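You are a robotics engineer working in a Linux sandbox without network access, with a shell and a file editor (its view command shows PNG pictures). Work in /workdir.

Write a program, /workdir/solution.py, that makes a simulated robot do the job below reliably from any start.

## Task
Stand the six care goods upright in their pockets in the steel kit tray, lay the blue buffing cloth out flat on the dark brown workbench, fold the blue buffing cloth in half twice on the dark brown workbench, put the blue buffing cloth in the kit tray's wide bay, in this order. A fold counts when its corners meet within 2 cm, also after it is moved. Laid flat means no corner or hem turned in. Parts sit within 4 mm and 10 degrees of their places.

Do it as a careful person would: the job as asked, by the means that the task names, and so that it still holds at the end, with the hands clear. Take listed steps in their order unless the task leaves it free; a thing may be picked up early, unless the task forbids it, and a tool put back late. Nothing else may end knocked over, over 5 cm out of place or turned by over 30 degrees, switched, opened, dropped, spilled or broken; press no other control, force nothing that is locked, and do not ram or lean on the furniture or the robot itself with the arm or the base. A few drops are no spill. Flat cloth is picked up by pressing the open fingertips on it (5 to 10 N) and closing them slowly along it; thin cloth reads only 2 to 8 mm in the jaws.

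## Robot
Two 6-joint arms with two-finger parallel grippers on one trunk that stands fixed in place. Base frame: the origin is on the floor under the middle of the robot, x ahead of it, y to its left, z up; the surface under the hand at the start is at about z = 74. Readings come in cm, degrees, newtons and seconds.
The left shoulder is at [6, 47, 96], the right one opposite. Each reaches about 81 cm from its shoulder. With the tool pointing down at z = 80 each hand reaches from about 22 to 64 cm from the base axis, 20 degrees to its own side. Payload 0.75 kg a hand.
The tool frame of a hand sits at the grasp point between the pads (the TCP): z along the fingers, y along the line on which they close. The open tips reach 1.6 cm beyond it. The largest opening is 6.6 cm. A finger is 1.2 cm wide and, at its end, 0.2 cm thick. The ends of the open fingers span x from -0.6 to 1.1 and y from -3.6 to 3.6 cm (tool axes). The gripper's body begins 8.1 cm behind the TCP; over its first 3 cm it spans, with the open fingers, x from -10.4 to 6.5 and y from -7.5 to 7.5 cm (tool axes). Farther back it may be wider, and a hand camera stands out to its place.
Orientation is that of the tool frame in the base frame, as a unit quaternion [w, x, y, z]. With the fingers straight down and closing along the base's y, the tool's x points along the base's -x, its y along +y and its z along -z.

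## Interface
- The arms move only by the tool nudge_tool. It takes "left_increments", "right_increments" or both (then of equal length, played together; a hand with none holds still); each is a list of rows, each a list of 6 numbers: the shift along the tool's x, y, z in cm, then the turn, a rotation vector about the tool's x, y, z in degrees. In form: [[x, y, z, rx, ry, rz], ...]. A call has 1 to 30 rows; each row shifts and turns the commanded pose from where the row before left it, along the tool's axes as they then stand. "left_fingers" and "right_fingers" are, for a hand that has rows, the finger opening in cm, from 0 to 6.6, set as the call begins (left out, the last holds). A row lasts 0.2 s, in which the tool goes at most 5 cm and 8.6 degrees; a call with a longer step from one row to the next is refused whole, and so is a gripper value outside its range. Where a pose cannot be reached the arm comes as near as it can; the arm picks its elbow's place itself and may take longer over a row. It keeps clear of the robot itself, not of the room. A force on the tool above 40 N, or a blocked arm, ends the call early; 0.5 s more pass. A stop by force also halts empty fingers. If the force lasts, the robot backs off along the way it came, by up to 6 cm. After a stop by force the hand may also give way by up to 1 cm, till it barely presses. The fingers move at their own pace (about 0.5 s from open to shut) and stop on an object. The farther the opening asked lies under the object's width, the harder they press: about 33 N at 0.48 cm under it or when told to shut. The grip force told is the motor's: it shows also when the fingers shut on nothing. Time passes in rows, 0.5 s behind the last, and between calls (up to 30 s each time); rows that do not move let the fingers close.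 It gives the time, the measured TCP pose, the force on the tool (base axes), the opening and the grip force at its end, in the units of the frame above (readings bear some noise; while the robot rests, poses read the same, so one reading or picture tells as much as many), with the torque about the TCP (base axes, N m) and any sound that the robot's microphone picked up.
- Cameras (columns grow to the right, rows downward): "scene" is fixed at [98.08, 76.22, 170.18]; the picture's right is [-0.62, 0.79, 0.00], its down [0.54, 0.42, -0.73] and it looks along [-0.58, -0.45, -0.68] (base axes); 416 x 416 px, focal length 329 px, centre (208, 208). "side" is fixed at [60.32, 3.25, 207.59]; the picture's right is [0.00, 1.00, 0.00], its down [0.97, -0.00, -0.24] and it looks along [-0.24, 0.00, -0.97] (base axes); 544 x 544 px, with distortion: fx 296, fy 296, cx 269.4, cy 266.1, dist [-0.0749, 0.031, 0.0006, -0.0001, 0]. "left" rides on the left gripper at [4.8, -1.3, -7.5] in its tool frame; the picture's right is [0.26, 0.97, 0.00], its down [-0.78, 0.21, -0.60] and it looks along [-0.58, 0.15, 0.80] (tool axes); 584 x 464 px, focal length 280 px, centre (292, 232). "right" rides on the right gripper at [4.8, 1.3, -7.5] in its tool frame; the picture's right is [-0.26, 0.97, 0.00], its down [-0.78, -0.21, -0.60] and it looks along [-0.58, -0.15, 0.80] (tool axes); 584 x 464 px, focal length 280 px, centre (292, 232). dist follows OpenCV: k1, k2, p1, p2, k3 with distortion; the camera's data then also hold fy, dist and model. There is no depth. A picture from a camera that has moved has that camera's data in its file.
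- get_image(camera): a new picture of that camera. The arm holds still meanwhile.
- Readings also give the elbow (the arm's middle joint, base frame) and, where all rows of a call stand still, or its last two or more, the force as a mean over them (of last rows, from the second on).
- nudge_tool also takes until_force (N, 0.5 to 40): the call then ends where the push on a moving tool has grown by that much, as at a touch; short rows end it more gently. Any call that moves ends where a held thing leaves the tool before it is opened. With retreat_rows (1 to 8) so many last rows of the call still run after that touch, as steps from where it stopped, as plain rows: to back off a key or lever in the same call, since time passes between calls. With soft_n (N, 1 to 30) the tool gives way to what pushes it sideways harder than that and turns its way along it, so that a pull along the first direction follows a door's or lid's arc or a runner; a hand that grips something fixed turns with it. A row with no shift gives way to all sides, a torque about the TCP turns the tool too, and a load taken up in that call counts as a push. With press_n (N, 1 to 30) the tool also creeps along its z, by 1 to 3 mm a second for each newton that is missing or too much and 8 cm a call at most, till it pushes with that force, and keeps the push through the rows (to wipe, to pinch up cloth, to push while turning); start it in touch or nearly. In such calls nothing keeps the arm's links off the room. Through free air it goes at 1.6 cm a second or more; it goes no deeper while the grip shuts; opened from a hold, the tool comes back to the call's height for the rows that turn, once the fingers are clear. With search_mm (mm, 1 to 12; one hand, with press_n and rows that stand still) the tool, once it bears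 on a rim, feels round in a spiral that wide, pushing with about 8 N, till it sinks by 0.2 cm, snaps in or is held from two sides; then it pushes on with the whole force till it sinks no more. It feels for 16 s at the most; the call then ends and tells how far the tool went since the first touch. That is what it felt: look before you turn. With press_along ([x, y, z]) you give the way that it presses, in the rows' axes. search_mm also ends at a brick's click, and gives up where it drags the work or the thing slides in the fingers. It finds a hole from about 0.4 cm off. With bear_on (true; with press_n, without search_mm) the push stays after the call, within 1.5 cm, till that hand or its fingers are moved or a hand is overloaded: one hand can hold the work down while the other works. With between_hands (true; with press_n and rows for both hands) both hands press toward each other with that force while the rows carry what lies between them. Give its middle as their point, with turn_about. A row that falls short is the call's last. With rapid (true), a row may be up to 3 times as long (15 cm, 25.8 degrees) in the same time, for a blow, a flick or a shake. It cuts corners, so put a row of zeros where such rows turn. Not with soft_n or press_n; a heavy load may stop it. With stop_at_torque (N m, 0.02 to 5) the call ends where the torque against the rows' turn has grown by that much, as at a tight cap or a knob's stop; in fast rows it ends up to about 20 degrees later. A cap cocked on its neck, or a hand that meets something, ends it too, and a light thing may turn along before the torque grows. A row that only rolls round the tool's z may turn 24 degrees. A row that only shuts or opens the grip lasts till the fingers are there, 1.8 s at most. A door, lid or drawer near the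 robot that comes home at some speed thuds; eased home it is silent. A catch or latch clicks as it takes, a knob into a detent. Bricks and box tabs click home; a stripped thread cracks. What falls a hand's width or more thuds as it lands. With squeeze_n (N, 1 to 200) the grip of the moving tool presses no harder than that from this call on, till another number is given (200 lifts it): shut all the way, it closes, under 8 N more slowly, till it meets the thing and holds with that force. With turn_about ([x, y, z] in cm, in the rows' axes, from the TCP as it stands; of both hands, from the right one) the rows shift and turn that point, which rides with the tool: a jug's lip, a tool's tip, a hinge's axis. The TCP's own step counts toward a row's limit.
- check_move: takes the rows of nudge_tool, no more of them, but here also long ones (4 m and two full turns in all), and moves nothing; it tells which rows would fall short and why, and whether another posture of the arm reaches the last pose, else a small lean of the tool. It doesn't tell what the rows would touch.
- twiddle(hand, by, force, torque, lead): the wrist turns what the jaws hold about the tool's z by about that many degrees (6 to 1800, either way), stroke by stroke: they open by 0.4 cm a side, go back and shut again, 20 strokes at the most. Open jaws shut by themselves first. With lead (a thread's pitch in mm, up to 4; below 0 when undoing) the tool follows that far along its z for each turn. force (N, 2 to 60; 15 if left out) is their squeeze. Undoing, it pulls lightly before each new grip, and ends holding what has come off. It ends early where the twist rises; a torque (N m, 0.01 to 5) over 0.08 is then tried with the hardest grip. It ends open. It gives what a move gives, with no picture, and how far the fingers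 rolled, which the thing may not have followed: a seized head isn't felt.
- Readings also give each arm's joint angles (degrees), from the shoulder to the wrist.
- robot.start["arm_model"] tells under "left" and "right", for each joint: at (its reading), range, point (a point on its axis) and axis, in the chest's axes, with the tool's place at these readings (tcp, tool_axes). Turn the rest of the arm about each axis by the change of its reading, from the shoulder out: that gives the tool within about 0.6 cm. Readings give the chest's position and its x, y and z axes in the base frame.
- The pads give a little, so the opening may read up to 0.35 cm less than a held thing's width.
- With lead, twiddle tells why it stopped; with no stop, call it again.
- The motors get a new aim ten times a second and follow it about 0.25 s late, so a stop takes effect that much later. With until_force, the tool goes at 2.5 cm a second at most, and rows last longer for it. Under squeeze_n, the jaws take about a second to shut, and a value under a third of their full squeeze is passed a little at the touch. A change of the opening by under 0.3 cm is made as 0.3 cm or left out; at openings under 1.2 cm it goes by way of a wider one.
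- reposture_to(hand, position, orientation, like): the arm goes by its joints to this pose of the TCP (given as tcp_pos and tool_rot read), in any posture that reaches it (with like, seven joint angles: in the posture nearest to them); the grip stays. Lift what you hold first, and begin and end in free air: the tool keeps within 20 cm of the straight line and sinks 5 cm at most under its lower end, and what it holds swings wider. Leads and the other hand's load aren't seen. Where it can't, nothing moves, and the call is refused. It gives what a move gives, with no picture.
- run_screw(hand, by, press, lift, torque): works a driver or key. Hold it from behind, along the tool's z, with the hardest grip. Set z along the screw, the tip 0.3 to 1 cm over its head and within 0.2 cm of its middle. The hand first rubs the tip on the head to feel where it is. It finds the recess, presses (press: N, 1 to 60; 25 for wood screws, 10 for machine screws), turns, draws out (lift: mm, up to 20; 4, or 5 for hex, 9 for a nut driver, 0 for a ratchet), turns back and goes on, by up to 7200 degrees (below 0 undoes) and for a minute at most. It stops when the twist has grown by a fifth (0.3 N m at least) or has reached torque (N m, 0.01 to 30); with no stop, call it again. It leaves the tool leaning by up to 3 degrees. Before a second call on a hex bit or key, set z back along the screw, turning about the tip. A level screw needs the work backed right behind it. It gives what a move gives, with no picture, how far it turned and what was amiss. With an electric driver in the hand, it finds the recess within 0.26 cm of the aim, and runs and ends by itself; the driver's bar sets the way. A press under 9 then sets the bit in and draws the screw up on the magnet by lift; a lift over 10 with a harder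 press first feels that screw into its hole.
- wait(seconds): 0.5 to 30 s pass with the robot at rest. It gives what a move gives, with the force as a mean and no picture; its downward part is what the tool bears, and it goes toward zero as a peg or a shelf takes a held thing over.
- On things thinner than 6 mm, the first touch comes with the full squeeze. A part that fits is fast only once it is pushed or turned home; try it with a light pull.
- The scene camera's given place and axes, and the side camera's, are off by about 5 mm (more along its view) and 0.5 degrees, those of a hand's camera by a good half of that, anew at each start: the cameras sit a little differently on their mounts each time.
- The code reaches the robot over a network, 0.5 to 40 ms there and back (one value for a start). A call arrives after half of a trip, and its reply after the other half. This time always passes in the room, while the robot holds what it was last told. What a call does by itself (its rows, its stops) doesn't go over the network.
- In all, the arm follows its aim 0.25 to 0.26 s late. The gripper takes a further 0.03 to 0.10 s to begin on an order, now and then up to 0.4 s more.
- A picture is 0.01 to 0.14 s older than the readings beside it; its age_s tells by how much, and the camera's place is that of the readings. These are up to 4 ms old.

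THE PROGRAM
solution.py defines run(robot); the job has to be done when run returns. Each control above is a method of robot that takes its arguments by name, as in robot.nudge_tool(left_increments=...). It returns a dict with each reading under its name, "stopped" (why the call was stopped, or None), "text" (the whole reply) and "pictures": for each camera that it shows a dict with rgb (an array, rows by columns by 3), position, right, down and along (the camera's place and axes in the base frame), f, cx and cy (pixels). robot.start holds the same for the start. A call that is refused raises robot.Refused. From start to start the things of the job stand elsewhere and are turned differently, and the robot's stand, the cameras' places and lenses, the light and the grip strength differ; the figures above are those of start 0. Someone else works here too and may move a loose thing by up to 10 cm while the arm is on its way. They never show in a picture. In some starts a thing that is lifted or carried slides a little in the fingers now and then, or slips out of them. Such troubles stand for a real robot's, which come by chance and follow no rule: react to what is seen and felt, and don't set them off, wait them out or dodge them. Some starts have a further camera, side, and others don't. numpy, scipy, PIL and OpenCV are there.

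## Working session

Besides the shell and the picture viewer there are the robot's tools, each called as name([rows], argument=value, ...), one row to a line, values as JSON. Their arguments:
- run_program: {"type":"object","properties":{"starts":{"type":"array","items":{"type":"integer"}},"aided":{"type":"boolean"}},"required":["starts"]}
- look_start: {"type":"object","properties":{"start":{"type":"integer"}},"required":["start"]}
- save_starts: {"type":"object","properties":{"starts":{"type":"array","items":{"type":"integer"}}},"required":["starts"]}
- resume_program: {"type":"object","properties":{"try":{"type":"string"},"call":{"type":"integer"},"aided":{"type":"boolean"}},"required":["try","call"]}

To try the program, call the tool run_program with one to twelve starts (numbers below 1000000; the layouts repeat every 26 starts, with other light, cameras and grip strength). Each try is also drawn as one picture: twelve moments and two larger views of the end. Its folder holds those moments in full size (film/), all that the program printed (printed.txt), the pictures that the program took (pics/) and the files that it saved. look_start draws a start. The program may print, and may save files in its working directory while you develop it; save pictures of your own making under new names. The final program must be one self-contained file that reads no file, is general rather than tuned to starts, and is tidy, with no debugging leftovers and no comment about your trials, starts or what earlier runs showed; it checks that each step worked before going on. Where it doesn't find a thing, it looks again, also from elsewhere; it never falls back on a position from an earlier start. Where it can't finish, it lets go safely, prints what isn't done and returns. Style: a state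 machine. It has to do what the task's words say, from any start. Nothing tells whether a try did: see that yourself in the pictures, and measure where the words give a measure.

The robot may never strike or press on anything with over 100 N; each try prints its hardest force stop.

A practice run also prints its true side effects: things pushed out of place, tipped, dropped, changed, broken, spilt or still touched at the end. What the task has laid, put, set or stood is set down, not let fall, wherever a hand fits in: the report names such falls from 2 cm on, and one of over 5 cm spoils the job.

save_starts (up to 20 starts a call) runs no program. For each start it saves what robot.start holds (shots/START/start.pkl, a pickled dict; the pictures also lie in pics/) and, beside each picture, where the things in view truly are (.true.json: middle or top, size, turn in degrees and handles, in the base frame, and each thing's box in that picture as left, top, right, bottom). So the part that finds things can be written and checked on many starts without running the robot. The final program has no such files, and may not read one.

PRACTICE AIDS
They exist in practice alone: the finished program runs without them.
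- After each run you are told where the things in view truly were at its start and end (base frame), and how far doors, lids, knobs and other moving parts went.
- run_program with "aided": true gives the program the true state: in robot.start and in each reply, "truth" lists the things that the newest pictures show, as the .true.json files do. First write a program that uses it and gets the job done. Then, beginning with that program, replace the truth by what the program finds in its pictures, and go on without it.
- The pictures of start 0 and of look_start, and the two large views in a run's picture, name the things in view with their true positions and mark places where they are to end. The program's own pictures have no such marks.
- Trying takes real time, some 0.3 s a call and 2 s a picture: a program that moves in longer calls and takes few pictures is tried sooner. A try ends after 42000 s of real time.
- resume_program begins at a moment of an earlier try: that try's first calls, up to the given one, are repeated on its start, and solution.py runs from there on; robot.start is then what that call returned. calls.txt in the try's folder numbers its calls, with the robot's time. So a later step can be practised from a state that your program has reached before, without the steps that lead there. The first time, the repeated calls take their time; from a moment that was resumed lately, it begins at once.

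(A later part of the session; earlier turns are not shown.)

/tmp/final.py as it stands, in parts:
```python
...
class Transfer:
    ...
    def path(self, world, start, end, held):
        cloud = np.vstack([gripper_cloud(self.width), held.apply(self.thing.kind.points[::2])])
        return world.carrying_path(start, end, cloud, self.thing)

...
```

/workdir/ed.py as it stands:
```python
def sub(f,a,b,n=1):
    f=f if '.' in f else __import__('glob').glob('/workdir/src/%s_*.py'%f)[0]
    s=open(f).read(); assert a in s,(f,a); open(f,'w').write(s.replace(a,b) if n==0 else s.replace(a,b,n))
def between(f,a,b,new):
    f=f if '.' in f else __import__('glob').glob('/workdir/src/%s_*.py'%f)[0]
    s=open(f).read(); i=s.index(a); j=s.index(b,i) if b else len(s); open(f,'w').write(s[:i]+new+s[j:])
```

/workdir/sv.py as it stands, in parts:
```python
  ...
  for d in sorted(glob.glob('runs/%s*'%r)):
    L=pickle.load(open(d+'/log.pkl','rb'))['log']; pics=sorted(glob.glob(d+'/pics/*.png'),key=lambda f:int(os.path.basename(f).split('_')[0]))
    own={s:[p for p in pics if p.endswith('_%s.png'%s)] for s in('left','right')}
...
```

run_program(starts=[1001,1002,1003,1004,1005,1006])

```text
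start 1001: the program ran to its end; ended at 6363 s after 3968 calls; force stops 1, the hardest at 57 N; side effects: none; picture: runs/204_start1001/film.png
truly, at the start (base frame, cm): steel kit tray middle [32.7, 28.5, 75.4], turned -92.0 degrees; polish bottle middle [55.2, 26.2, 78.4], turned 133.0 degrees; wax jar middle [46.8, -0.6, 76.0], turned 168.0 degrees; buffing bar middle [55.8, 8.3, 77.1], turned -24.0 degrees; buffing bar middle [45.4, 11.0, 77.1], turned -61.0 degrees; scouring block middle [67.9, 17.0, 76.3], turned 58.0 degrees; hand brush middle [51.4, -8.8, 76.5], turned 107.0 degrees; blue buffing cloth middle [37.3, -17.2, 76.6], its own corners [[38.9, -22.8, 74.2], [47.4, -23.7, 74.1], [41.4, -23.3, 78.5], [26.1, -11.8, 74.1]], 19% lying open; dark brown workbench top [55.0, -35.5, 74.0], turned -90.0 degrees; kit tray's wide bay top [32.6, 25.0, 74.4], turned -92.0 degrees; washer middle [65.8, -39.7, 76.0], turned -90.0 degrees; sleeve nut middle [67.8, -37.5, 76.3], turned 36.0 degrees; sleeve nut middle [69.6, -36.7, 76.4], turned -83.0 degrees; washer middle [68.0, -41.3, 76.8], turned -90.0 degrees
truly, at the end (base frame, cm): steel kit tray middle [33.0, 29.3, 75.4], turned -93.0 degrees; polish bottle middle [23.9, 39.4, 78.8], turned 126.0 degrees; wax jar middle [29.3, 39.1, 76.4], turned 113.0 degrees; buffing bar middle [34.7, 40.7, 77.5], turned -92.0 degrees; buffing bar middle [34.5, 36.8, 77.5], turned -93.0 degrees; scouring block middle [38.8, 38.5, 76.7], turned 87.0 degrees; hand brush middle [43.0, 38.3, 76.9], turned 87.0 degrees; blue buffing cloth middle [51.1, -3.4, 74.4], its own corners [[51.3, 14.5, 74.7], [34.4, 12.0, 74.1], [43.4, -25.9, 74.7], [60.5, -17.2, 74.2]], 81% lying open; dark brown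 workbench top [55.0, -35.5, 74.0], turned -90.0 degrees; kit tray's wide bay top [32.8, 25.8, 74.4], turned -93.0 degrees
layers
 4181 s  back_off
 4183 s  inspect
 4190 s  decide
 4190 s  fold_again
Trouble: the fingers, at 0.27 cm, do not hold all the layers
 4262 s  back_off
 4264 s  inspect
 4271 s  decide
 4271 s  fold_again
The four corners lie within 2.4 cm.
 4358 s  inspect
 4362 s  decide
 4362 s  pull
 4402 s  inspect
 4408 s  decide
 4408 s  spread
 4459 s  inspect
 4476 s  decide
 4476 s  spread
 4522 s  inspect
 4538 s  decide
 4538 s  spread
 4584 s  inspect
 4600 s  decide
 4600 s  groom
 4641 s  fold_once
 4690 s  inspect
 4704 s  decide
 4704 s  fold_again
The four corners lie within 1.5 cm.
 4791 s  inspect
 4796 s  decide
 4796 s  stow
Trouble: the fingers, at 0.31 cm, do not hold all the layers
 4848 s  back_off
 4851 s  inspect
 4863 s  decide
 4863 s  stow
 4913 s  check_bay
The four corners lie within 2.0 cm.
 4955 s  inspect
 4961 s  decide
 4961 s  pull
 5003 s  inspect
 5007 s  decide
 5007 s  spread
 5007 s  pull
 5045 s  inspect
 5058 s  decide
 5058 s  spread
 5058 s  pull
 5099 s  inspect
 5115 s  decide
 5115 s  spread
 5115 s  pull
Trouble: the left hand does not get hold of the cloth
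 5141 s  back_off
 5143 s  inspect
 5148 s  decide
 5148 s  spread
 5148 s  pull
 5178 s  inspect
 5186 s  decide
 5186 s  spread
 5236 s  inspect
 5250 s  decide
 5250 s  spread
 5294 s  inspect
 5310 s  decide
 5310 s  spread
 5356 s  inspect
 5374 s  decide
 5374 s  spread
 5415 s  inspect
 5433 s  decide
 5433 s  spread
Trouble: the left hand does not get hold of the cloth
 5461 s  back_off
 5467 s  inspect
 5481 s  decide
 5481 s  spread
 5536 s  inspect
 5552 s  decide
 5552 s  spread
 5595 s  inspect
 5608 s  decide
 5608 s  spread
 5654 s  inspect
 5671 s  decide
 5671 s  turn_over
 5711 s  inspect
 5722 s  decide
 5722 s  spread
 5767 s  inspect
 5785 s  decide
 5785 s  spread
 5837 s  inspect
 5852 s  decide
 5852 s  pull
 5892 s  inspect
 5897 s  decide
 5897 s  spread
 5942 s  inspect
 5961 s  decide
 5961 s  spread
 6017 s  inspect
 6037 s  decide
 6037 s  groom
 6056 s  spread
 6105 s  inspect
 6120 s  decide
 6120 s  groom
 6144 s  turn_over
Trouble: the cloth does not lie as it was seen
 6160 s  back_off
 6165 s  inspect
 6180 s  decide
 6180 s  spread
 6223 s  inspect
 6241 s  decide
 6241 s  groom
 6283 s  turn_over
 6322 s  inspect
 6337 s  decide
 6337 s  spread
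 6337 s  tidy_up
 6337 s  survey
 6356 s  choose
 6356 s  slide_tray
 6356 s  withdraw
Not done: lay the cloth out flat; fold it in half; fold it in half again; put it in the wide bay.

start 1002: the program ran to its end; ended at 1756 s after 1062 calls; force stops 0; side effects: none; picture: runs/204_start1002/film.png
truly, at the start (base frame, cm): steel kit tray middle [35.7, 24.8, 75.4], turned 74.0 degrees; polish bottle middle [58.4, 37.4, 78.4], turned -120.0 degrees; wax jar middle [60.3, -10.3, 76.0], turned 78.0 degrees; buffing bar middle [57.3, 19.9, 77.1], turned 53.0 degrees; buffing bar middle [56.9, 8.4, 77.1], turned -100.0 degrees; scouring block middle [64.3, 27.8, 76.3], turned -43.0 degrees; hand brush middle [63.9, 16.5, 76.5], turned -39.0 degrees; blue buffing cloth middle [39.0, -15.8, 76.4], its own corners [[42.4, -21.7, 74.2], [51.2, -17.1, 74.1], [42.1, -21.2, 78.5], [27.3, -14.0, 74.1]], 20% lying open; dark brown workbench top [55.0, -35.5, 74.0], turned -90.0 degrees; kit tray's wide bay top [36.7, 28.2, 74.4], turned 74.0 degrees; washer middle [65.8, -39.7, 76.0], turned -90.0 degrees; sleeve nut middle [67.8, -37.5, 76.3], turned 36.0 degrees; sleeve nut middle [69.6, -36.7, 76.4], turned -83.0 degrees
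truly, at the end (base frame, cm): steel kit tray middle [36.0, 24.7, 75.4], turned 74.0 degrees; polish bottle middle [42.7, 12.8, 78.8], turned -162.0 degrees; wax jar middle [37.5, 14.3, 76.4], turned 130.0 degrees; buffing bar middle [32.8, 17.7, 77.5], turned 74.0 degrees; buffing bar middle [31.8, 14.0, 77.5], turned -15.0 degrees; scouring block middle [28.2, 16.9, 76.7], turned -106.0 degrees; hand brush middle [24.1, 18.2, 76.9], turned -105.0 degrees; blue buffing cloth middle [37.1, 26.5, 74.8], its own corners [[43.9, 17.9, 74.5], [44.1, 17.2, 74.5], [45.0, 17.3, 75.0], [43.9, 17.9, 75.8]], 27% lying open; dark brown workbench top [55.0, -35.5, 74.0], turned -90.0 degrees; kit tray's wide bay top [37.0, 28.0, 74.4], turned 74.0 degrees; polishing cloth middle [54.3, -73.2, 74.1], its own corners [[45.4, -66.0, 74.2], [47.1, -81.7, 74.1], [62.8, -80.2, 74.1], [61.1, -64.6, 74.1]], 100% lying open
    0 s  wake
    2 s  find_tray
   10 s  calibrate_left
   49 s  survey
   63 s  calibrate_right
   99 s  choose
   99 s  approach
  104 s  grip
  111 s  carry
  118 s  seat
  126 s  release
  135 s  choose
  135 s  approach
  137 s  grip
  144 s  carry
  151 s  seat
  170 s  release
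  179 s  choose
  179 s  approach
  182 s  grip
  189 s  carry
  194 s  seat
  204 s  release
  211 s  choose
  211 s  approach
  214 s  grip
  221 s  carry
  225 s  seat
  236 s  release
  246 s  choose
  246 s  approach
  249 s  grip
  258 s  carry
  263 s  seat
  272 s  release
  279 s  choose
  279 s  approach
  289 s  grip
  298 s  carry
  303 s  set_down
  308 s  release
  312 s  choose
  312 s  approach
  324 s  grip
  332 s  carry
  335 s  seat
  343 s  release
  350 s  choose
  350 s  slide_tray
  350 s  make_way
  350 s  slide_tray
  361 s  slide_tray
  363 s  chart_bench
  400 s  decide
  400 s  spread
  400 s  pull
  436 s  inspect
  440 s  decide
  440 s  spread
  487 s  inspect
  500 s  decide
  500 s  spread
  500 s  pull
  533 s  inspect
  541 s  decide
  541 s  spread
  593 s  inspect
  608 s  decide
  608 s  spread
  654 s  inspect
  670 s  decide
  670 s  spread
  727 s  inspect
  742 s  decide
  742 s  spread
  788 s  inspect
  804 s  decide
  804 s  turn_over
  847 s  inspect
  859 s  decide
  859 s  spread
  906 s  inspect
  921 s  decide
  921 s  spread
  968 s  inspect
  989 s  decide
  989 s  spread
 1034 s  inspect
 1049 s  decide
 1049 s  spread
 1101 s  inspect
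 1116 s  decide
 1116 s  turn_over
 1158 s  inspect
 1170 s  decide
 1170 s  pull
 1203 s  inspect
 1214 s  decide
 1214 s  spread
 1262 s  inspect
 1277 s  decide
 1277 s  spread
 1327 s  inspect
 1345 s  decide
 1345 s  groom
 1375 s  spread
 1422 s  inspect
 1440 s  decide
 1440 s  groom
 1479 s  fold_once
 1516 s  inspect
 1529 s  decide
 1529 s  fold_again
The four corners lie within 1.9 cm.
 1618 s  inspect
 1625 s  decide
 1625 s  stow
 1678 s  check_bay
The four corners lie within 1.4 cm.
 1719 s  tidy_up
 1719 s  survey
 1733 s  choose
 1733 s  slide_tray
 1749 s  slide_tray
 1752 s  withdraw
The job is done.

start 1003: the program ran to its end; ended at 5261 s after 3125 calls; force stops 0; side effects: none; picture: runs/204_start1003/film.png
truly, at the start (base frame, cm): steel kit tray middle [37.5, 45.7, 75.4], turned -100.0 degrees; polish bottle middle [56.2, 37.0, 78.4], turned -89.0 degrees; wax jar middle [56.8, 50.9, 76.0], turned -13.0 degrees; buffing bar middle [52.1, 65.1, 77.1], turned 89.0 degrees; buffing bar middle [70.7, 49.6, 77.1], turned -101.0 degrees; scouring block middle [66.9, 33.3, 76.3], turned -114.0 degrees; hand brush middle [69.6, 19.5, 76.5], turned 134.0 degrees; blue buffing cloth middle [42.7, 9.1, 76.2], its own corners [[48.1, 5.5, 74.1], [55.9, 10.2, 74.1], [49.6, 7.3, 74.2], [28.5, 9.1, 74.1]], 23% lying open; dark brown workbench top [60.0, -10.5, 74.0], turned -90.0 degrees; kit tray's wide bay top [36.9, 42.2, 74.4], turned -100.0 degrees
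truly, at the end (base frame, cm): steel kit tray middle [37.3, 45.8, 75.4], turned -100.0 degrees; polish bottle middle [29.5, 56.7, 78.8], turned -86.0 degrees; wax jar middle [34.9, 55.8, 76.4], turned 22.0 degrees; buffing bar middle [40.5, 56.9, 77.5], turned 81.0 degrees; buffing bar middle [39.8, 53.1, 77.5], turned -10.0 degrees; scouring block middle [44.4, 54.2, 76.7], turned -100.0 degrees; hand brush middle [48.4, 53.7, 76.9], turned 80.0 degrees; blue buffing cloth middle [38.1, 42.4, 74.8], its own corners [[49.0, 46.1, 74.8], [47.3, 45.2, 76.1], [48.8, 46.2, 74.5], [49.2, 46.4, 74.6]], 26% lying open; dark brown workbench top [60.0, -10.5, 74.0], turned -90.0 degrees; kit tray's wide bay top [36.7, 42.3, 74.4], turned -100.0 degrees
de
 2666 s  spread
 2666 s  pull
 2700 s  inspect
 2704 s  decide
 2704 s  spread
 2751 s  inspect
 2767 s  decide
 2767 s  spread
 2812 s  inspect
 2836 s  decide
 2836 s  groom
 2876 s  spread
 2924 s  inspect
 2942 s  decide
 2942 s  groom
 2954 s  turn_over
 2995 s  inspect
 3010 s  decide
 3010 s  spread
 3056 s  inspect
 3073 s  decide
 3073 s  groom
 3105 s  fold_once
 3155 s  inspect
 3168 s  decide
 3168 s  spread
Trouble: the right hand does not get hold of the cloth
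 3185 s  back_off
 3189 s  inspect
 3197 s  decide
 3197 s  spread
 3253 s  inspect
 3267 s  decide
 3267 s  spread
 3267 s  pull
 3304 s  inspect
 3313 s  decide
 3313 s  spread
 3361 s  inspect
 3380 s  decide
 3380 s  spread
 3431 s  inspect
 3455 s  decide
 3455 s  spread
 3501 s  inspect
 3525 s  decide
 3525 s  spread
 3571 s  inspect
 3595 s  decide
 3595 s  groom
 3612 s  turn_over
 3654 s  inspect
 3674 s  decide
 3674 s  spread
 3728 s  inspect
 3750 s  decide
 3750 s  turn_over
Trouble: the cloth does not lie as it was seen
 3768 s  back_off
 3773 s  inspect
 3795 s  decide
 3795 s  turn_over
 3836 s  inspect
 3851 s  decide
 3851 s  spread
 3898 s  inspect
 3925 s  decide
 3925 s  groom
 3957 s  fold_once
 4004 s  inspect
 4019 s  decide
 4019 s  spread
 4067 s  inspect
 4081 s  decide
 4081 s  spread
 4127 s  inspect
 4143 s  decide
 4143 s  groom
 4182 s  spread
 4226 s  inspect
 4255 s  decide
 4255 s  groom
 4264 s  turn_over
 4306 s  inspect
 4319 s  decide
 4319 s  spread
 4364 s  inspect
 4387 s  decide
 4387 s  groom
 4437 s  fold_once
 4485 s  inspect
 4500 s  decide
 4500 s  spread
 4549 s  inspect
 4563 s  decide
 4563 s  spread
 4563 s  pull
 4605 s  inspect
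 4611 s  decide
 4611 s  spread
 4663 s  inspect
 4684 s  decide
 4684 s  spread
 4730 s  inspect
 4747 s  decide
 4747 s  groom
 4790 s  fold_once
 4842 s  inspect
 4856 s  decide
 4856 s  fold_again
The four corners lie within 1.5 cm.
 4959 s  inspect
 4963 s  decide
 4963 s  stow
Trouble: the fingers, at 0.34 cm, do not hold all the layers
 5013 s  back_off
 5015 s  inspect
 5027 s  decide
 5027 s  stow
Trouble: the fingers, at 0.28 cm, do not hold all the layers
 5076 s  back_off
 5079 s  inspect
 5091 s  decide
 5091 s  stow
 5098 s  drag
 5113 s  inspect
 5118 s  decide
 5118 s  stow
 5125 s  drag
 5141 s  inspect
 5145 s  decide
 5145 s  stow
 5201 s  check_bay
The four corners lie within 0.9 cm.
 5238 s  tidy_up
 5238 s  survey
 5254 s  choose
 5254 s  slide_tray
 5254 s  withdraw
The job is done.

start 1004: the program ran to its end; ended at 6443 s after 3884 calls; force stops 0; side effects: none; picture: runs/204_start1004/film.png
truly, at the start (base frame, cm): steel kit tray middle [34.8, 27.7, 75.4], turned -94.0 degrees; polish bottle middle [60.8, 35.6, 78.4], turned 33.0 degrees; wax jar middle [56.3, -10.8, 76.0], turned -121.0 degrees; buffing bar middle [72.9, 17.8, 77.1], turned -3.0 degrees; buffing bar middle [54.7, -3.9, 77.1], turned -138.0 degrees; scouring block middle [55.8, 27.9, 76.3], turned -172.0 degrees; hand brush middle [53.1, 3.6, 76.5], turned -171.0 degrees; blue buffing cloth middle [32.7, -15.0, 76.1], its own corners [[36.3, -20.0, 74.2], [45.0, -14.5, 74.1], [36.3, -21.1, 77.5], [22.2, -10.8, 74.1]], 18% lying open; dark brown workbench top [55.0, -35.5, 74.0], turned -90.0 degrees; kit tray's wide bay top [34.5, 24.2, 74.4], turned -94.0 degrees
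truly, at the end (base frame, cm): steel kit tray middle [34.7, 27.9, 75.4], turned -94.0 degrees; polish bottle middle [25.9, 38.1, 78.8], turned 45.0 degrees; wax jar middle [31.2, 37.7, 76.4], turned -104.0 degrees; buffing bar middle [36.6, 35.4, 77.5], turned -94.0 degrees; buffing bar middle [36.8, 39.2, 77.5], turned -94.0 degrees; scouring block middle [41.0, 37.0, 76.7], turned -94.0 degrees; hand brush middle [45.0, 36.7, 76.9], turned -94.0 degrees; blue buffing cloth middle [37.5, -29.1, 74.3], its own corners [[30.4, -9.7, 74.1], [30.0, -10.3, 74.1], [30.9, -48.8, 74.1], [33.7, -46.2, 74.8]], 50% lying open; dark brown workbench top [55.0, -35.5, 74.0], turned -90.0 degrees; kit tray's wide bay top [34.5, 24.4, 74.4], turned -94.0 degrees

 3644 s  groom
 3663 s  turn_over
 3716 s  inspect
 3736 s  decide
 3736 s  spread
 3784 s  inspect
 3800 s  decide
 3800 s  groom
 3804 s  turn_over
 3852 s  inspect
 3871 s  decide
 3871 s  spread
 3871 s  pull
 3906 s  inspect
 3917 s  decide
 3917 s  spread
 3968 s  inspect
 3979 s  decide
 3979 s  spread
 3979 s  pull
 4019 s  inspect
 4036 s  decide
 4036 s  spread
 4082 s  inspect
 4094 s  decide
 4094 s  spread
 4139 s  inspect
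 4158 s  decide
 4158 s  spread
 4206 s  inspect
 4223 s  decide
 4223 s  spread
 4269 s  inspect
 4290 s  decide
 4290 s  spread
 4349 s  inspect
 4366 s  decide
 4366 s  turn_over
 4415 s  inspect
 4437 s  decide
 4437 s  spread
 4494 s  inspect
 4515 s  decide
 4515 s  turn_over
 4572 s  inspect
 4588 s  decide
 4588 s  spread
 4638 s  inspect
 4656 s  decide
 4656 s  groom
 4677 s  spread
 4722 s  inspect
 4746 s  decide
 4746 s  groom
 4790 s  fold_once
 4845 s  inspect
 4860 s  decide
 4860 s  fold_again
Trouble: the fingers, at 0.23 cm, do not hold all the layers
 4934 s  back_off
 4937 s  inspect
 4944 s  decide
 4944 s  fold_again
Trouble: the fingers, at 0.22 cm, do not hold all the layers
 5011 s  back_off
 5014 s  inspect
 5020 s  decide
 5020 s  fold_again
Trouble: the fingers, at 0.22 cm, do not hold all the layers
 5085 s  back_off
 5087 s  inspect
 5094 s  decide
 5094 s  fold_again
 5094 s  spread
 5141 s  inspect
 5159 s  decide
 5159 s  spread
 5217 s  inspect
 5236 s  decide
 5236 s  spread
 5291 s  inspect
 5311 s  decide
 5311 s  groom
 5329 s  turn_over
 5372 s  inspect
 5390 s  decide
 5390 s  spread
 5454 s  inspect
 5474 s  decide
 5474 s  groom
 5516 s  fold_once
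 5566 s  inspect
 5576 s  decide
 5576 s  spread
 5621 s  inspect
 5634 s  decide
 5634 s  spread
 5634 s  pull
 5685 s  inspect
 5704 s  decide
 5704 s  spread
 5766 s  inspect
 5795 s  decide
 5795 s  spread
 5843 s  inspect
 5857 s  decide
 5857 s  groom
 5900 s  fold_once
 5900 s  spread
 5942 s  inspect
 5965 s  decide
 5965 s  spread
 6012 s  inspect
 6036 s  decide
 6036 s  turn_over
 6085 s  inspect
 6100 s  decide
 6100 s  spread
 6146 s  inspect
 6167 s  decide
 6167 s  groom
 6185 s  spread
 6233 s  inspect
 6252 s  decide
 6252 s  groom
 6281 s  fold_once
 6327 s  inspect
 6341 s  decide
 6341 s  fold_again
Trouble: the fingers, at 0.31 cm, do not hold all the layers
 6416 s  put_back
 6418 s  tidy_up
 6418 s  survey
 6436 s  choose
 6436 s  slide_tray
 6436 s  withdraw
Not done: fold it in half again; put it in the wide bay.

start 1005: the program ran to its end; ended at 5976 s after 3681 calls; force stops 0; side effects: none; picture: runs/204_start1005/film.png
truly, at the start (base frame, cm): steel kit tray middle [36.3, 13.6, 75.4], turned 91.0 degrees; polish bottle middle [52.7, 4.3, 78.4], turned -15.0 degrees; wax jar middle [46.5, 38.6, 76.0], turned -60.0 degrees; buffing bar middle [60.6, 36.2, 77.1], turned 92.0 degrees; buffing bar middle [54.4, 20.6, 77.1], turned -13.0 degrees; scouring block middle [60.2, 11.5, 76.3], turned -58.0 degrees; hand brush middle [68.1, 30.4, 76.5], turned -132.0 degrees; blue buffing cloth middle [41.8, -18.1, 76.7], its own corners [[43.8, -23.8, 74.1], [52.7, -23.3, 74.1], [47.0, -22.8, 79.3], [30.6, -11.2, 74.1]], 19% lying open; dark brown workbench top [55.0, -35.5, 74.0], turned -90.0 degrees; kit tray's wide bay top [36.3, 17.1, 74.4], turned 91.0 degrees; washer middle [65.8, -39.7, 76.0], turned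 -90.0 degrees; washer middle [68.0, -41.3, 76.8], turned -90.0 degrees; wide washer middle [70.7, -38.0, 76.0], turned 131.0 degrees
truly, at the end (base frame, cm): steel kit tray middle [36.9, 12.9, 75.4], turned 93.0 degrees; polish bottle middle [47.0, 3.8, 78.8], turned -25.0 degrees; wax jar middle [41.5, 3.6, 76.4], turned -38.0 degrees; buffing bar middle [36.2, 5.2, 77.5], turned 93.0 degrees; buffing bar middle [36.4, 1.4, 77.5], turned 3.0 degrees; scouring block middle [32.0, 3.1, 76.7], turned -87.0 degrees; hand brush middle [27.7, 2.9, 76.9], turned -87.0 degrees; blue buffing cloth middle [39.5, -12.2, 74.7], its own corners [[57.6, -27.0, 74.3], [30.9, -30.3, 74.1], [22.3, 0.4, 74.8], [47.1, -0.1, 76.8]], 74% lying open; dark brown workbench top [55.0, -35.5, 74.0], turned -90.0 degrees; kit tray's wide bay top [36.7, 16.4, 74.4], turned 93.0 degrees
 s  spread
 3690 s  inspect
 3703 s  decide
 3703 s  turn_over
 3742 s  inspect
 3755 s  decide
 3755 s  spread
 3796 s  inspect
 3810 s  decide
 3810 s  spread
 3852 s  inspect
 3864 s  decide
 3864 s  spread
 3909 s  inspect
 3920 s  decide
 3920 s  spread
 3966 s  inspect
 3980 s  decide
 3980 s  spread
 4030 s  inspect
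 4045 s  decide
 4045 s  spread
 4045 s  pull
 4086 s  inspect
 4096 s  decide
 4096 s  spread
 4139 s  inspect
 4156 s  decide
 4156 s  spread
 4198 s  inspect
 4210 s  decide
 4210 s  spread
 4210 s  pull
 4253 s  inspect
 4263 s  decide
 4263 s  spread
 4312 s  inspect
 4329 s  decide
 4329 s  spread
 4329 s  pull
 4368 s  inspect
 4376 s  decide
 4376 s  spread
 4423 s  inspect
 4437 s  decide
 4437 s  spread
 4482 s  inspect
 4497 s  decide
 4497 s  spread
 4497 s  pull
 4536 s  inspect
 4545 s  decide
 4545 s  spread
 4590 s  inspect
 4605 s  decide
 4605 s  spread
 4649 s  inspect
 4666 s  decide
 4666 s  spread
 4666 s  pull
 4699 s  inspect
 4708 s  decide
 4708 s  spread
 4752 s  inspect
 4767 s  decide
 4767 s  spread
 4767 s  pull
 4800 s  inspect
 4811 s  decide
 4811 s  spread
 4852 s  inspect
 4867 s  decide
 4867 s  spread
 4916 s  inspect
 4928 s  decide
 4928 s  spread
 4974 s  inspect
 4988 s  decide
 4988 s  groom
Trouble: right hand out of reach, approached as far as the arm can
 4991 s  back_off
 4992 s  inspect
 5000 s  decide
 5000 s  groom
 5004 s  turn_over
 5048 s  inspect
 5060 s  decide
 5060 s  spread
 5106 s  inspect
 5120 s  decide
 5120 s  groom
 5142 s  turn_over
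 5184 s  inspect
 5200 s  decide
 5200 s  spread
 5245 s  inspect
 5259 s  decide
 5259 s  groom
 5263 s  turn_over
Trouble: the cloth does not lie as it was seen
 5279 s  back_off
 5284 s  inspect
 5302 s  decide
 5302 s  spread
 5354 s  inspect
 5366 s  decide
 5366 s  spread
 5412 s  inspect
 5430 s  decide
 5430 s  groom
 5433 s  turn_over
 5475 s  inspect
 5488 s  decide
 5488 s  pull
 5532 s  inspect
 5540 s  decide
 5540 s  spread
 5587 s  inspect
 5602 s  decide
 5602 s  spread
 5652 s  inspect
 5668 s  decide
 5668 s  spread
 5713 s  inspect
 5727 s  decide
 5727 s  spread
 5776 s  inspect
 5799 s  decide
 5799 s  spread
 5842 s  inspect
 5854 s  decide
 5854 s  spread
 5900 s  inspect
 5913 s  decide
 5913 s  groom
 5935 s  turn_over
 5935 s  tidy_up
 5935 s  survey
 5952 s  choose
 5952 s  slide_tray
 5970 s  slide_tray
 5972 s  withdraw
Not done: lay the cloth out flat; fold it in half; fold it in half again; put it in the wide bay.

start 1006: the program ran to its end; ended at 6425 s after 3780 calls; force stops 0; side effects: none; picture: runs/204_start1006/film.png
truly, at the start (base frame, cm): steel kit tray middle [40.3, 40.8, 75.4], turned -86.0 degrees; polish bottle middle [59.4, 44.7, 78.4], turned -26.0 degrees; wax jar middle [68.7, 23.3, 76.0], turned -82.0 degrees; buffing bar middle [68.3, 62.6, 77.1], turned 155.0 degrees; buffing bar middle [65.2, 57.6, 77.1], turned -5.0 degrees; scouring block middle [72.7, 46.2, 76.3], turned -35.0 degrees; hand brush middle [61.1, 25.0, 76.5], turned 36.0 degrees; blue buffing cloth middle [38.7, 10.0, 76.5], its own corners [[40.6, 3.9, 74.1], [50.3, 5.0, 74.1], [42.8, 3.8, 78.4], [26.5, 16.6, 74.2]], 18% lying open; dark brown workbench top [60.0, -10.5, 74.0], turned -90.0 degrees; kit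 tray's wide bay top [40.5, 37.3, 74.4], turned -86.0 degrees
truly, at the end (base frame, cm): steel kit tray middle [40.9, 40.9, 75.4], turned -86.0 degrees; polish bottle middle [30.7, 49.9, 78.8], turned 6.0 degrees; wax jar middle [36.1, 50.1, 76.4], turned -31.0 degrees; buffing bar middle [41.4, 52.5, 77.5], turned -174.0 degrees; buffing bar middle [41.7, 48.8, 77.5], turned -86.0 degrees; scouring block middle [45.7, 50.8, 76.7], turned -86.0 degrees; hand brush middle [50.0, 51.1, 76.9], turned 94.0 degrees; blue buffing cloth middle [44.2, -1.4, 74.3], its own corners [[59.1, 18.2, 74.1], [30.6, 17.5, 74.2], [32.6, -19.7, 74.1], [56.6, -19.6, 74.1]], 93% lying open; dark brown workbench top [60.0, -10.5, 74.0], turned -90.0 degrees; kit tray's wide bay top [41.2, 37.4, 74.4], turned -86.0 degrees
truly, parts that move: spray bottle trigger turns from 0 (shut) to 20 (open) degrees: -0 at the start, -0 to -0 on the way, -0 at the end
e
 3948 s  spread
Trouble: the right hand does not get hold of the cloth
 3964 s  back_off
 3967 s  inspect
 3977 s  decide
 3977 s  spread
Trouble: the right hand does not get hold of the cloth
 3994 s  back_off
 3996 s  inspect
 4013 s  decide
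 4013 s  spread
Trouble: the right hand does not get hold of the cloth
 4042 s  back_off
 4048 s  inspect
 4067 s  decide
 4067 s  spread
 4115 s  inspect
 4130 s  decide
 4130 s  groom
 4171 s  fold_once
 4220 s  inspect
 4235 s  decide
 4235 s  fold_again
 4261 s  spread
 4308 s  inspect
 4326 s  decide
 4326 s  spread
 4326 s  pull
 4368 s  inspect
 4383 s  decide
 4383 s  spread
 4429 s  inspect
 4446 s  decide
 4446 s  spread
 4493 s  inspect
 4505 s  decide
 4505 s  spread
 4554 s  inspect
 4579 s  decide
 4579 s  groom
 4625 s  fold_once
 4679 s  inspect
 4693 s  decide
 4693 s  fold_again
 4719 s  spread
 4773 s  inspect
 4793 s  decide
 4793 s  spread
 4847 s  inspect
 4871 s  decide
 4871 s  groom
 4920 s  turn_over
Trouble: the right hand does not get hold of the cloth
 4936 s  back_off
 4938 s  inspect
 4961 s  decide
 4961 s  groom
 5002 s  turn_over
 5052 s  inspect
 5072 s  decide
 5072 s  spread
 5118 s  inspect
 5135 s  decide
 5135 s  groom
 5150 s  turn_over
 5194 s  inspect
 5216 s  decide
 5216 s  spread
 5263 s  inspect
 5277 s  decide
 5277 s  groom
 5297 s  turn_over
 5343 s  inspect
 5357 s  decide
 5357 s  spread
Trouble: the left hand does not reach the cloth
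 5372 s  back_off
 5378 s  inspect
 5393 s  decide
 5393 s  spread
 5439 s  inspect
 5455 s  decide
 5455 s  spread
 5504 s  inspect
 5525 s  decide
 5525 s  groom
 5551 s  pull
 5593 s  inspect
 5609 s  decide
 5609 s  spread
 5656 s  inspect
 5672 s  decide
 5672 s  spread
 5720 s  inspect
 5742 s  decide
 5742 s  groom
 5785 s  fold_once
 5844 s  inspect
 5855 s  decide
 5855 s  spread
 5902 s  inspect
 5912 s  decide
 5912 s  spread
 5912 s  pull
 5949 s  inspect
 5963 s  decide
 5963 s  spread
 6010 s  inspect
 6036 s  decide
 6036 s  spread
 6088 s  inspect
 6100 s  decide
 6100 s  spread
 6100 s  pull
 6132 s  inspect
 6142 s  decide
 6142 s  spread
 6188 s  inspect
 6205 s  decide
 6205 s  spread
 6253 s  inspect
 6268 s  decide
 6268 s  turn_over
 6312 s  inspect
 6328 s  decide
 6328 s  spread
 6379 s  inspect
 6403 s  decide
 6403 s  spread
 6403 s  tidy_up
 6403 s  survey
 6418 s  choose
 6418 s  slide_tray
 6418 s  withdraw
Not done: lay the cloth out flat; fold it in half; fold it in half again; put it in the wide bay.
```

```bash
cd /workdir; cp solution.py bak/solution_204.py; cp -r src bak/src_204; cat > fun.py <<'E'
import sys,glob,re,collections
tot=collections.Counter()
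for d in sorted(glob.glob('runs/%s_*'%sys.argv[1])):
    L=[l.rstrip('\n') for l in open(d+'/printed.txt')]; seq=''
    ev=[(l.split()[-1],l.split()[0]) if re.match(r'\s*\d+ s ',l) else (l,'') for l in L]
    code=dict(spread='s',pull='p',turn_over='o',groom='g',fold_once=' F1',fold_again='F2',stow='ST',drag='dr',check_bay='BAY')
    for i,(e,t) in enumerate(ev):
        nxt=ev[i+1][0] if i+1<len(ev) else ''
        if e in('spread','turn_over') and nxt in('pull','spread'): continue
        if e in code: seq+=code[e]+('@'+t+' ' if len(code[e])>1 else ''); tot[e]+=1
        elif e.startswith('Trouble'):
            tot[re.sub(r'[\d.]+','#',e)]+=1
            seq+='(L%s)'%re.findall(r'[\d.]+',e)[0] if 'layers' in e else '!' if 'get hold' in e else '?' if 'as it was' in e else '*'
        elif e.startswith('The four'): seq+='[%s] '%e.split()[-2]
    print(d[5:],seq,'\n')
for k,v in tot.most_common(): print(v,k)
E
python3 fun.py 204; ls runs/204_start1004 runs/204_start1004/pics | head -14; du -sh runs/204_start1004; cat runs/204_start1004/pics/$(ls runs/204_start1004/pics | grep json | tail -1)
```

```text
204_start1001 **pspssg F1@785 F2@846 (L0.27)F2@919 (L0.23)F2@995 (L0.20)F2@1070 sp*pspspssgsosgsgosgosgpssgosgosgosg F1@2837 F2@2897 [1.9] ST@2995 BAY@3044 [2.1] pspssgsgosg F1@3626 spsssg F1@4027 F2@4107 (L0.27)F2@4190 (L0.27)F2@4271 [2.4] psssg F1@4641 F2@4704 [1.5] ST@4796 (L0.31)ST@4863 BAY@4913 [2.0] pppp!psssss!sssosspssgsgo?sgos 

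204_start1002 pspssssossssopssgsg F1@1479 F2@1529 [1.9] ST@1625 BAY@1678 [1.4]  

204_start1003 pssg F1@573 F2@638 [inf] pss!ssssosgosg F1@1431 F2@1498 [2.9] psssosg F1@2021 spsgsosg F1@2521 spssgsgosg F1@3105 s!spssssgoso?osg F1@3957 ssgsgosg F1@4437 spssg F1@4790 F2@4856 [1.5] ST@4963 (L0.34)ST@5027 (L0.28)ST@5091 dr@5098 ST@5118 dr@5125 ST@5145 BAY@5201 [0.9]  

204_start1004 **pssg F1@738 F2@798 [0.9] ST@895 (L0.34)ST@961 (L0.23)ST@1025 (L0.32)ST@1089 dr@1096 ST@1115 (L0.34)ST@1180 (L0.32)ST@1244 pss!s!sssg F1@1642 F2@1702 (L0.20)F2@1782 [2.2] pssssssososg F1@2619 F2@2682 [2.3] psssssosgopssgsg*gosgopspsssssososgsg F1@4790 F2@4860 (L0.23)F2@4944 (L0.22)F2@5020 (L0.22)F2@5094 sssgosg F1@5516 spssg F1@5900 ssosgsg F1@6281 F2@6341 (L0.31) 

204_start1005 pssg F1@645 sg F1@729 F2@786 [1.7] ST@876 BAY@926 [1.8] pp!pppss*ssssosg F1@1695 F2@1760 [inf] pssgsgossogsgospssossgogsgospspssssssossssspsspspsspsspspsssg*gosgosgo?ssgopssssssgo 

204_start1006 **pssss!sosgsgos!s!sopsssssossopssssosssospssssgosgo*sssosgos!s!s!s!sg F1@4171 F2@4235 spsssg F1@4625 F2@4693 ssgo!gosgosgos*ssgpssg F1@5785 spsspssoss 

256 spread
79 groom
60 pull
60 turn_over
27 fold_once
26 fold_again
18 Trouble: the fingers, at # cm, do not hold all the layers
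17 stow
12 Trouble: the right hand does not get hold of the cloth
5 check_bay
3 Trouble: the left hand does not get hold of the cloth
3 Trouble: the cloth does not lie as it was seen
3 drag
3 Trouble: stopped in row # (right hand): the held thing left the tool; the commanded pose is now the measured one
2 Trouble: the block is not under the hand
2 Trouble: right hand out of reach, approached as far as the arm can
1 Trouble: the block does not go into its pocket
1 Trouble: there is no room to draw the cloth out
1 Trouble: stopped in row # (left hand): the held thing left the tool; the commanded pose is now the measured one
1 Trouble: the fingers did not close on the bar
1 Trouble: the left hand does not reach the cloth
runs/204_start1004:
calls.txt
film
film.png
pics
printed.txt
solution.py

runs/204_start1004/pics:
000_left.json
000_left.png
000_right.json
000_right.png
000_scene.json
228M	runs/204_start1004
{"position": [46.92, 12.1, 89.22], "right": [0.4108, 0.8919, -0.1893], "down": [0.6179, -0.1197, 0.7771], "along": [0.6704, -0.4362, -0.6002], "f": 280.1, "cx": 292.0, "cy": 232.0, "age_s": 0.023}
```

```bash
cd /workdir; ls runs/204_start1004/pics | sed -n '20,26p'; cat > gv.py <<'E'
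"""pictures by event: spans(run,state) -> list of (run,t0,t1,outcome,[files])"""
import glob,re,os,sys,cv2,numpy as np,json
def events(d):
    L=[l.rstrip('\n') for l in open(d+'/printed.txt')]; ev=[]
    for l in L:
        if re.match(r'\s*\d+ s ',l): ev.append([l.split()[-1],float(l.split()[0]),''])
        elif ev: ev[-1][2]+=l
    calls={int(l.split()[0]):float(l.split()[1]) for l in open(d+'/calls.txt') if l[0].isdigit()}
    pics=sorted((int(os.path.basename(f).split('_')[0]),f) for f in glob.glob(d+'/pics/*.png'))
    out=[]
    for i,(e,t,msg) in enumerate(ev):
        t1=ev[i+1][1] if i+1<len(ev) else 1e9
        out.append(dict(run=d[-4:],state=e,t=t,t1=t1,msg=msg,next=[x[0] for x in ev[i+1:i+5]],i=i,pics=[f for n,f in pics if n and t+0.55<calls.get(n,0)<=t1+0.55]))
    return out
def allev(run='204'): return [e for d in sorted(glob.glob('/workdir/runs/%s_*'%run)) for e in events(d)]
def montage(items,cols=5,w=320,out='/workdir/v/a.jpg'):
    ims=[]
    for f,label in items:
        im=cv2.imread(f) if isinstance(f,str) else f; im=cv2.resize(im,(w,int(w*im.shape[0]/im.shape[1])),interpolation=cv2.INTER_AREA if w<im.shape[1] else cv2.INTER_CUBIC)
        cv2.putText(im,label,(3,13),0,0.45,(0,0,0),3); cv2.putText(im,label,(3,13),0,0.45,(0,255,255),1); ims.append(im)
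    while len(ims)%cols: ims.append(np.zeros_like(ims[0]))
    cv2.imwrite(out,np.vstack([np.hstack(ims[i:i+cols]) for i in range(0,len(ims),cols)]),[1,88])
E
python3 - <<'E'
from gv import *
E=allev()
print([(d[-4:],len(glob.glob(d+'/pics/*.png')),sum('get_image' in l for l in open(d+'/calls.txt'))) for d in sorted(glob.glob('runs/204_*'))])
it=[(e['pics'][-1],'%s %d %s'%(e['run'],e['t'],re.findall(r'\d\.\d+',e['msg'])[0])) for e in E if e['state']=='fold_again' and 'layers' in e['msg'] and e['pics']]
print(len(it)); montage(it,4,400)
E
```

```text
018_left.png
021_left.json
021_left.png
024_left.json
024_left.png
026_left.json
026_left.png
[('1001', 702, 698), ('1002', 227, 223), ('1003', 554, 550), ('1004', 653, 649), ('1005', 647, 643), ('1006', 650, 646)]
10
```

View /workdir/v/a.jpg

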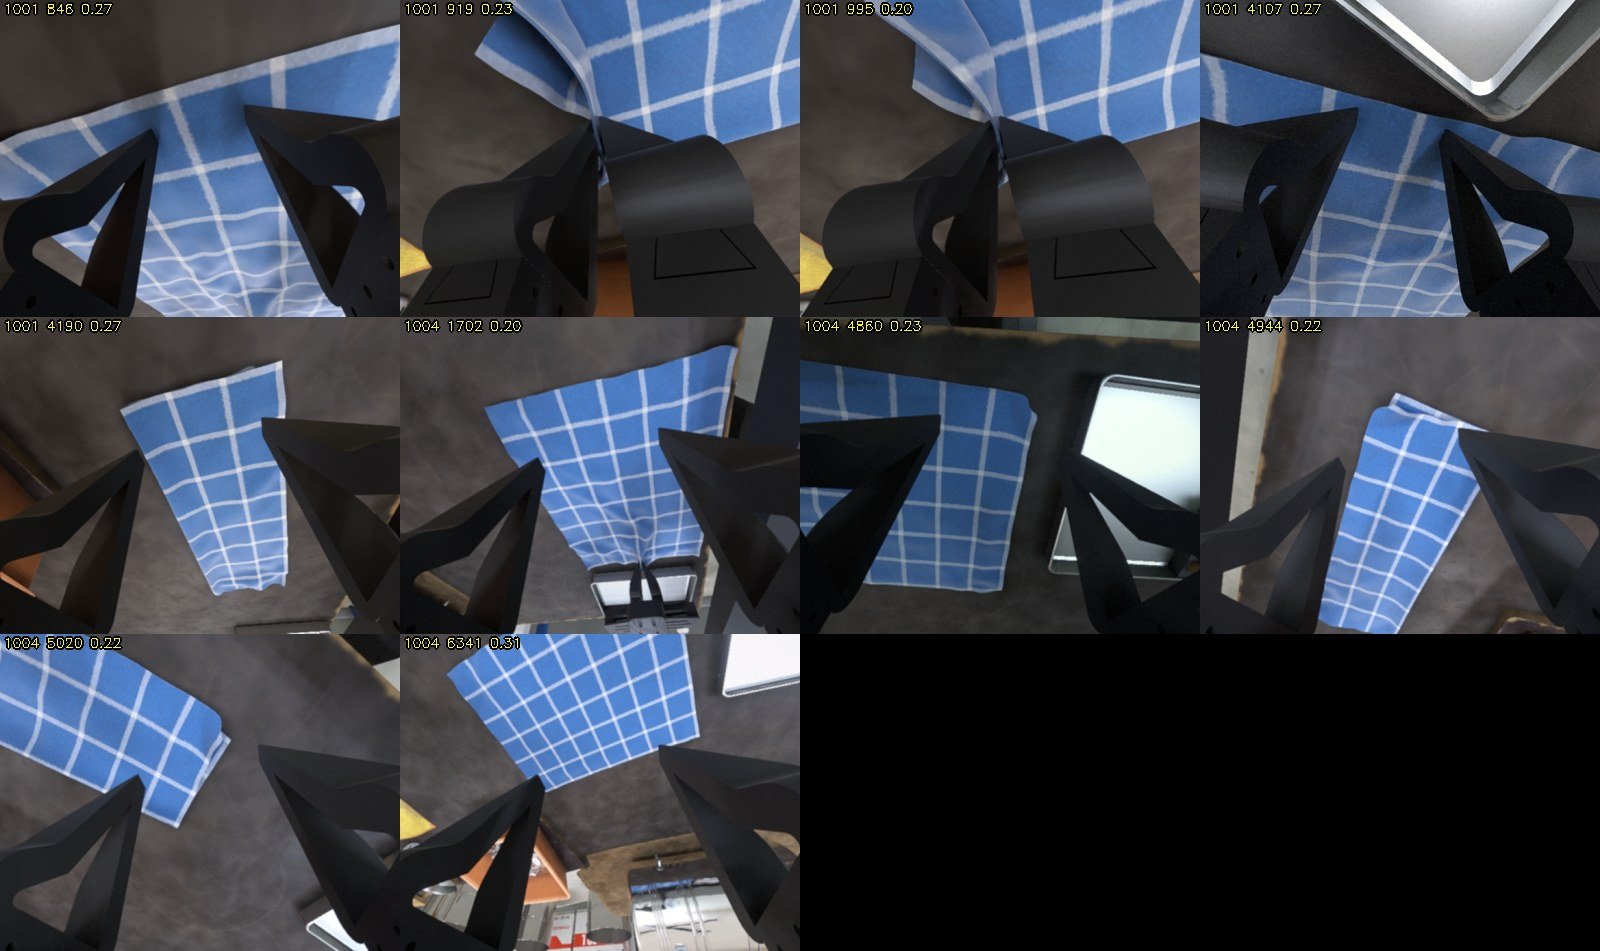

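```bash
cd /workdir; python3 - <<'E'
from ed import *
sub('gv.py',"    out=[]\n","    pics=[f for n,f in pics if n]; ts=[(int(l.split()[0]),float(l.split()[1])) for l in open(d+'/calls.txt') if l[0].isdigit() and 'get_image' in l]; pics=[(n,f) for (n,t),f in zip(ts,pics)]\n    out=[]\n")
E
python3 - <<'E'
from gv import *
E=allev()
it=[(e['pics'][-1],'%s %d %s'%(e['run'],e['t'],re.findall(r'\d\.\d+',e['msg'])[0])) for e in E if e['state']=='fold_again' and 'layers' in e['msg'] and e['pics']]
print(len(it),[os.path.basename(f) for f,_ in it]); montage(it,4,400)
E
```

```text
10 ['661_right.png', '712_right.png', '760_right.png', '2706_right.png', '2761_right.png', '1195_right.png', '3081_right.png', '3132_right.png', '3180_right.png', '3952_right.png']
```

View /workdir/v/a.jpg

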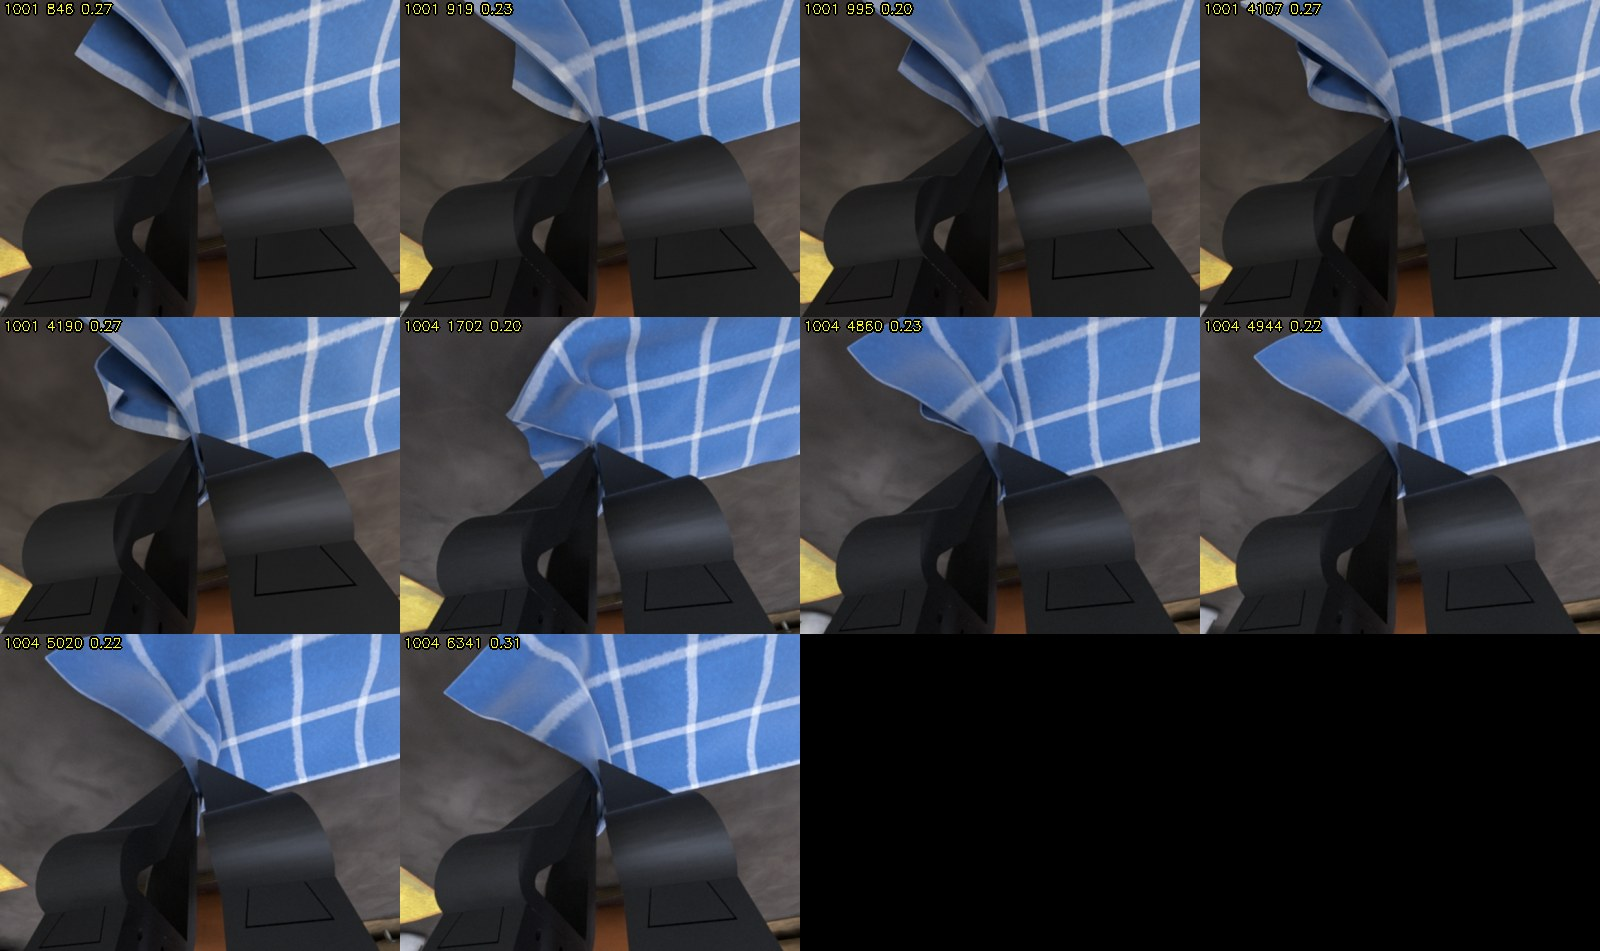

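```bash
cd /workdir; python3 - <<'E'
from gv import *
E=allev()
it=[]
for e in E:
    if e['state']=='fold_again' and 'four' in e['msg']:
        p=e['pics']; lab='%s %d %s'%(e['run'],e['t'],e['msg'].split()[-2])
        print(lab,[os.path.basename(f).split('_')[0] for f in p])
        it+=[(p[-4],lab),(p[-3],''),(p[-1],'')]
montage(it,6,330)
E
```

```text
1001 2897 1.9 ['1920', '1927', '1929', '1937', '1939', '1954', '1956', '1963', '1979']
1001 4271 2.4 ['2782', '2789', '2791', '2799', '2801', '2817', '2819', '2825', '2840']
1001 4704 1.5 ['3056', '3063', '3065', '3071', '3073', '3086', '3088', '3094', '3106']
1002 1529 1.9 ['997', '1003', '1005', '1011', '1013', '1030', '1032', '1038', '1050']
1003 638 inf ['463', '471', '473', '479', '482', '497', '499', '505']
1003 1498 2.9 ['995', '1003', '1005', '1012', '1014', '1029', '1031', '1036', '1055']
1003 4856 1.5 ['2983', '2991', '2993', '3000', '3002', '3016', '3018', '3023', '3042']
1004 798 0.9 ['599', '605', '607', '614', '616', '629', '631', '637', '650']
1004 1782 2.2 ['1214', '1222', '1224', '1230', '1232', '1246', '1248', '1254', '1267']
1004 2682 2.3 ['1763', '1769', '1771', '1779', '1781', '1796', '1798', '1804', '1816']
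1005 786 1.7 ['577', '583', '585', '591', '593', '610', '612', '618', '632']
1005 1760 inf ['1174', '1180', '1182', '1188', '1190', '1202', '1204', '1210', '1224']
```

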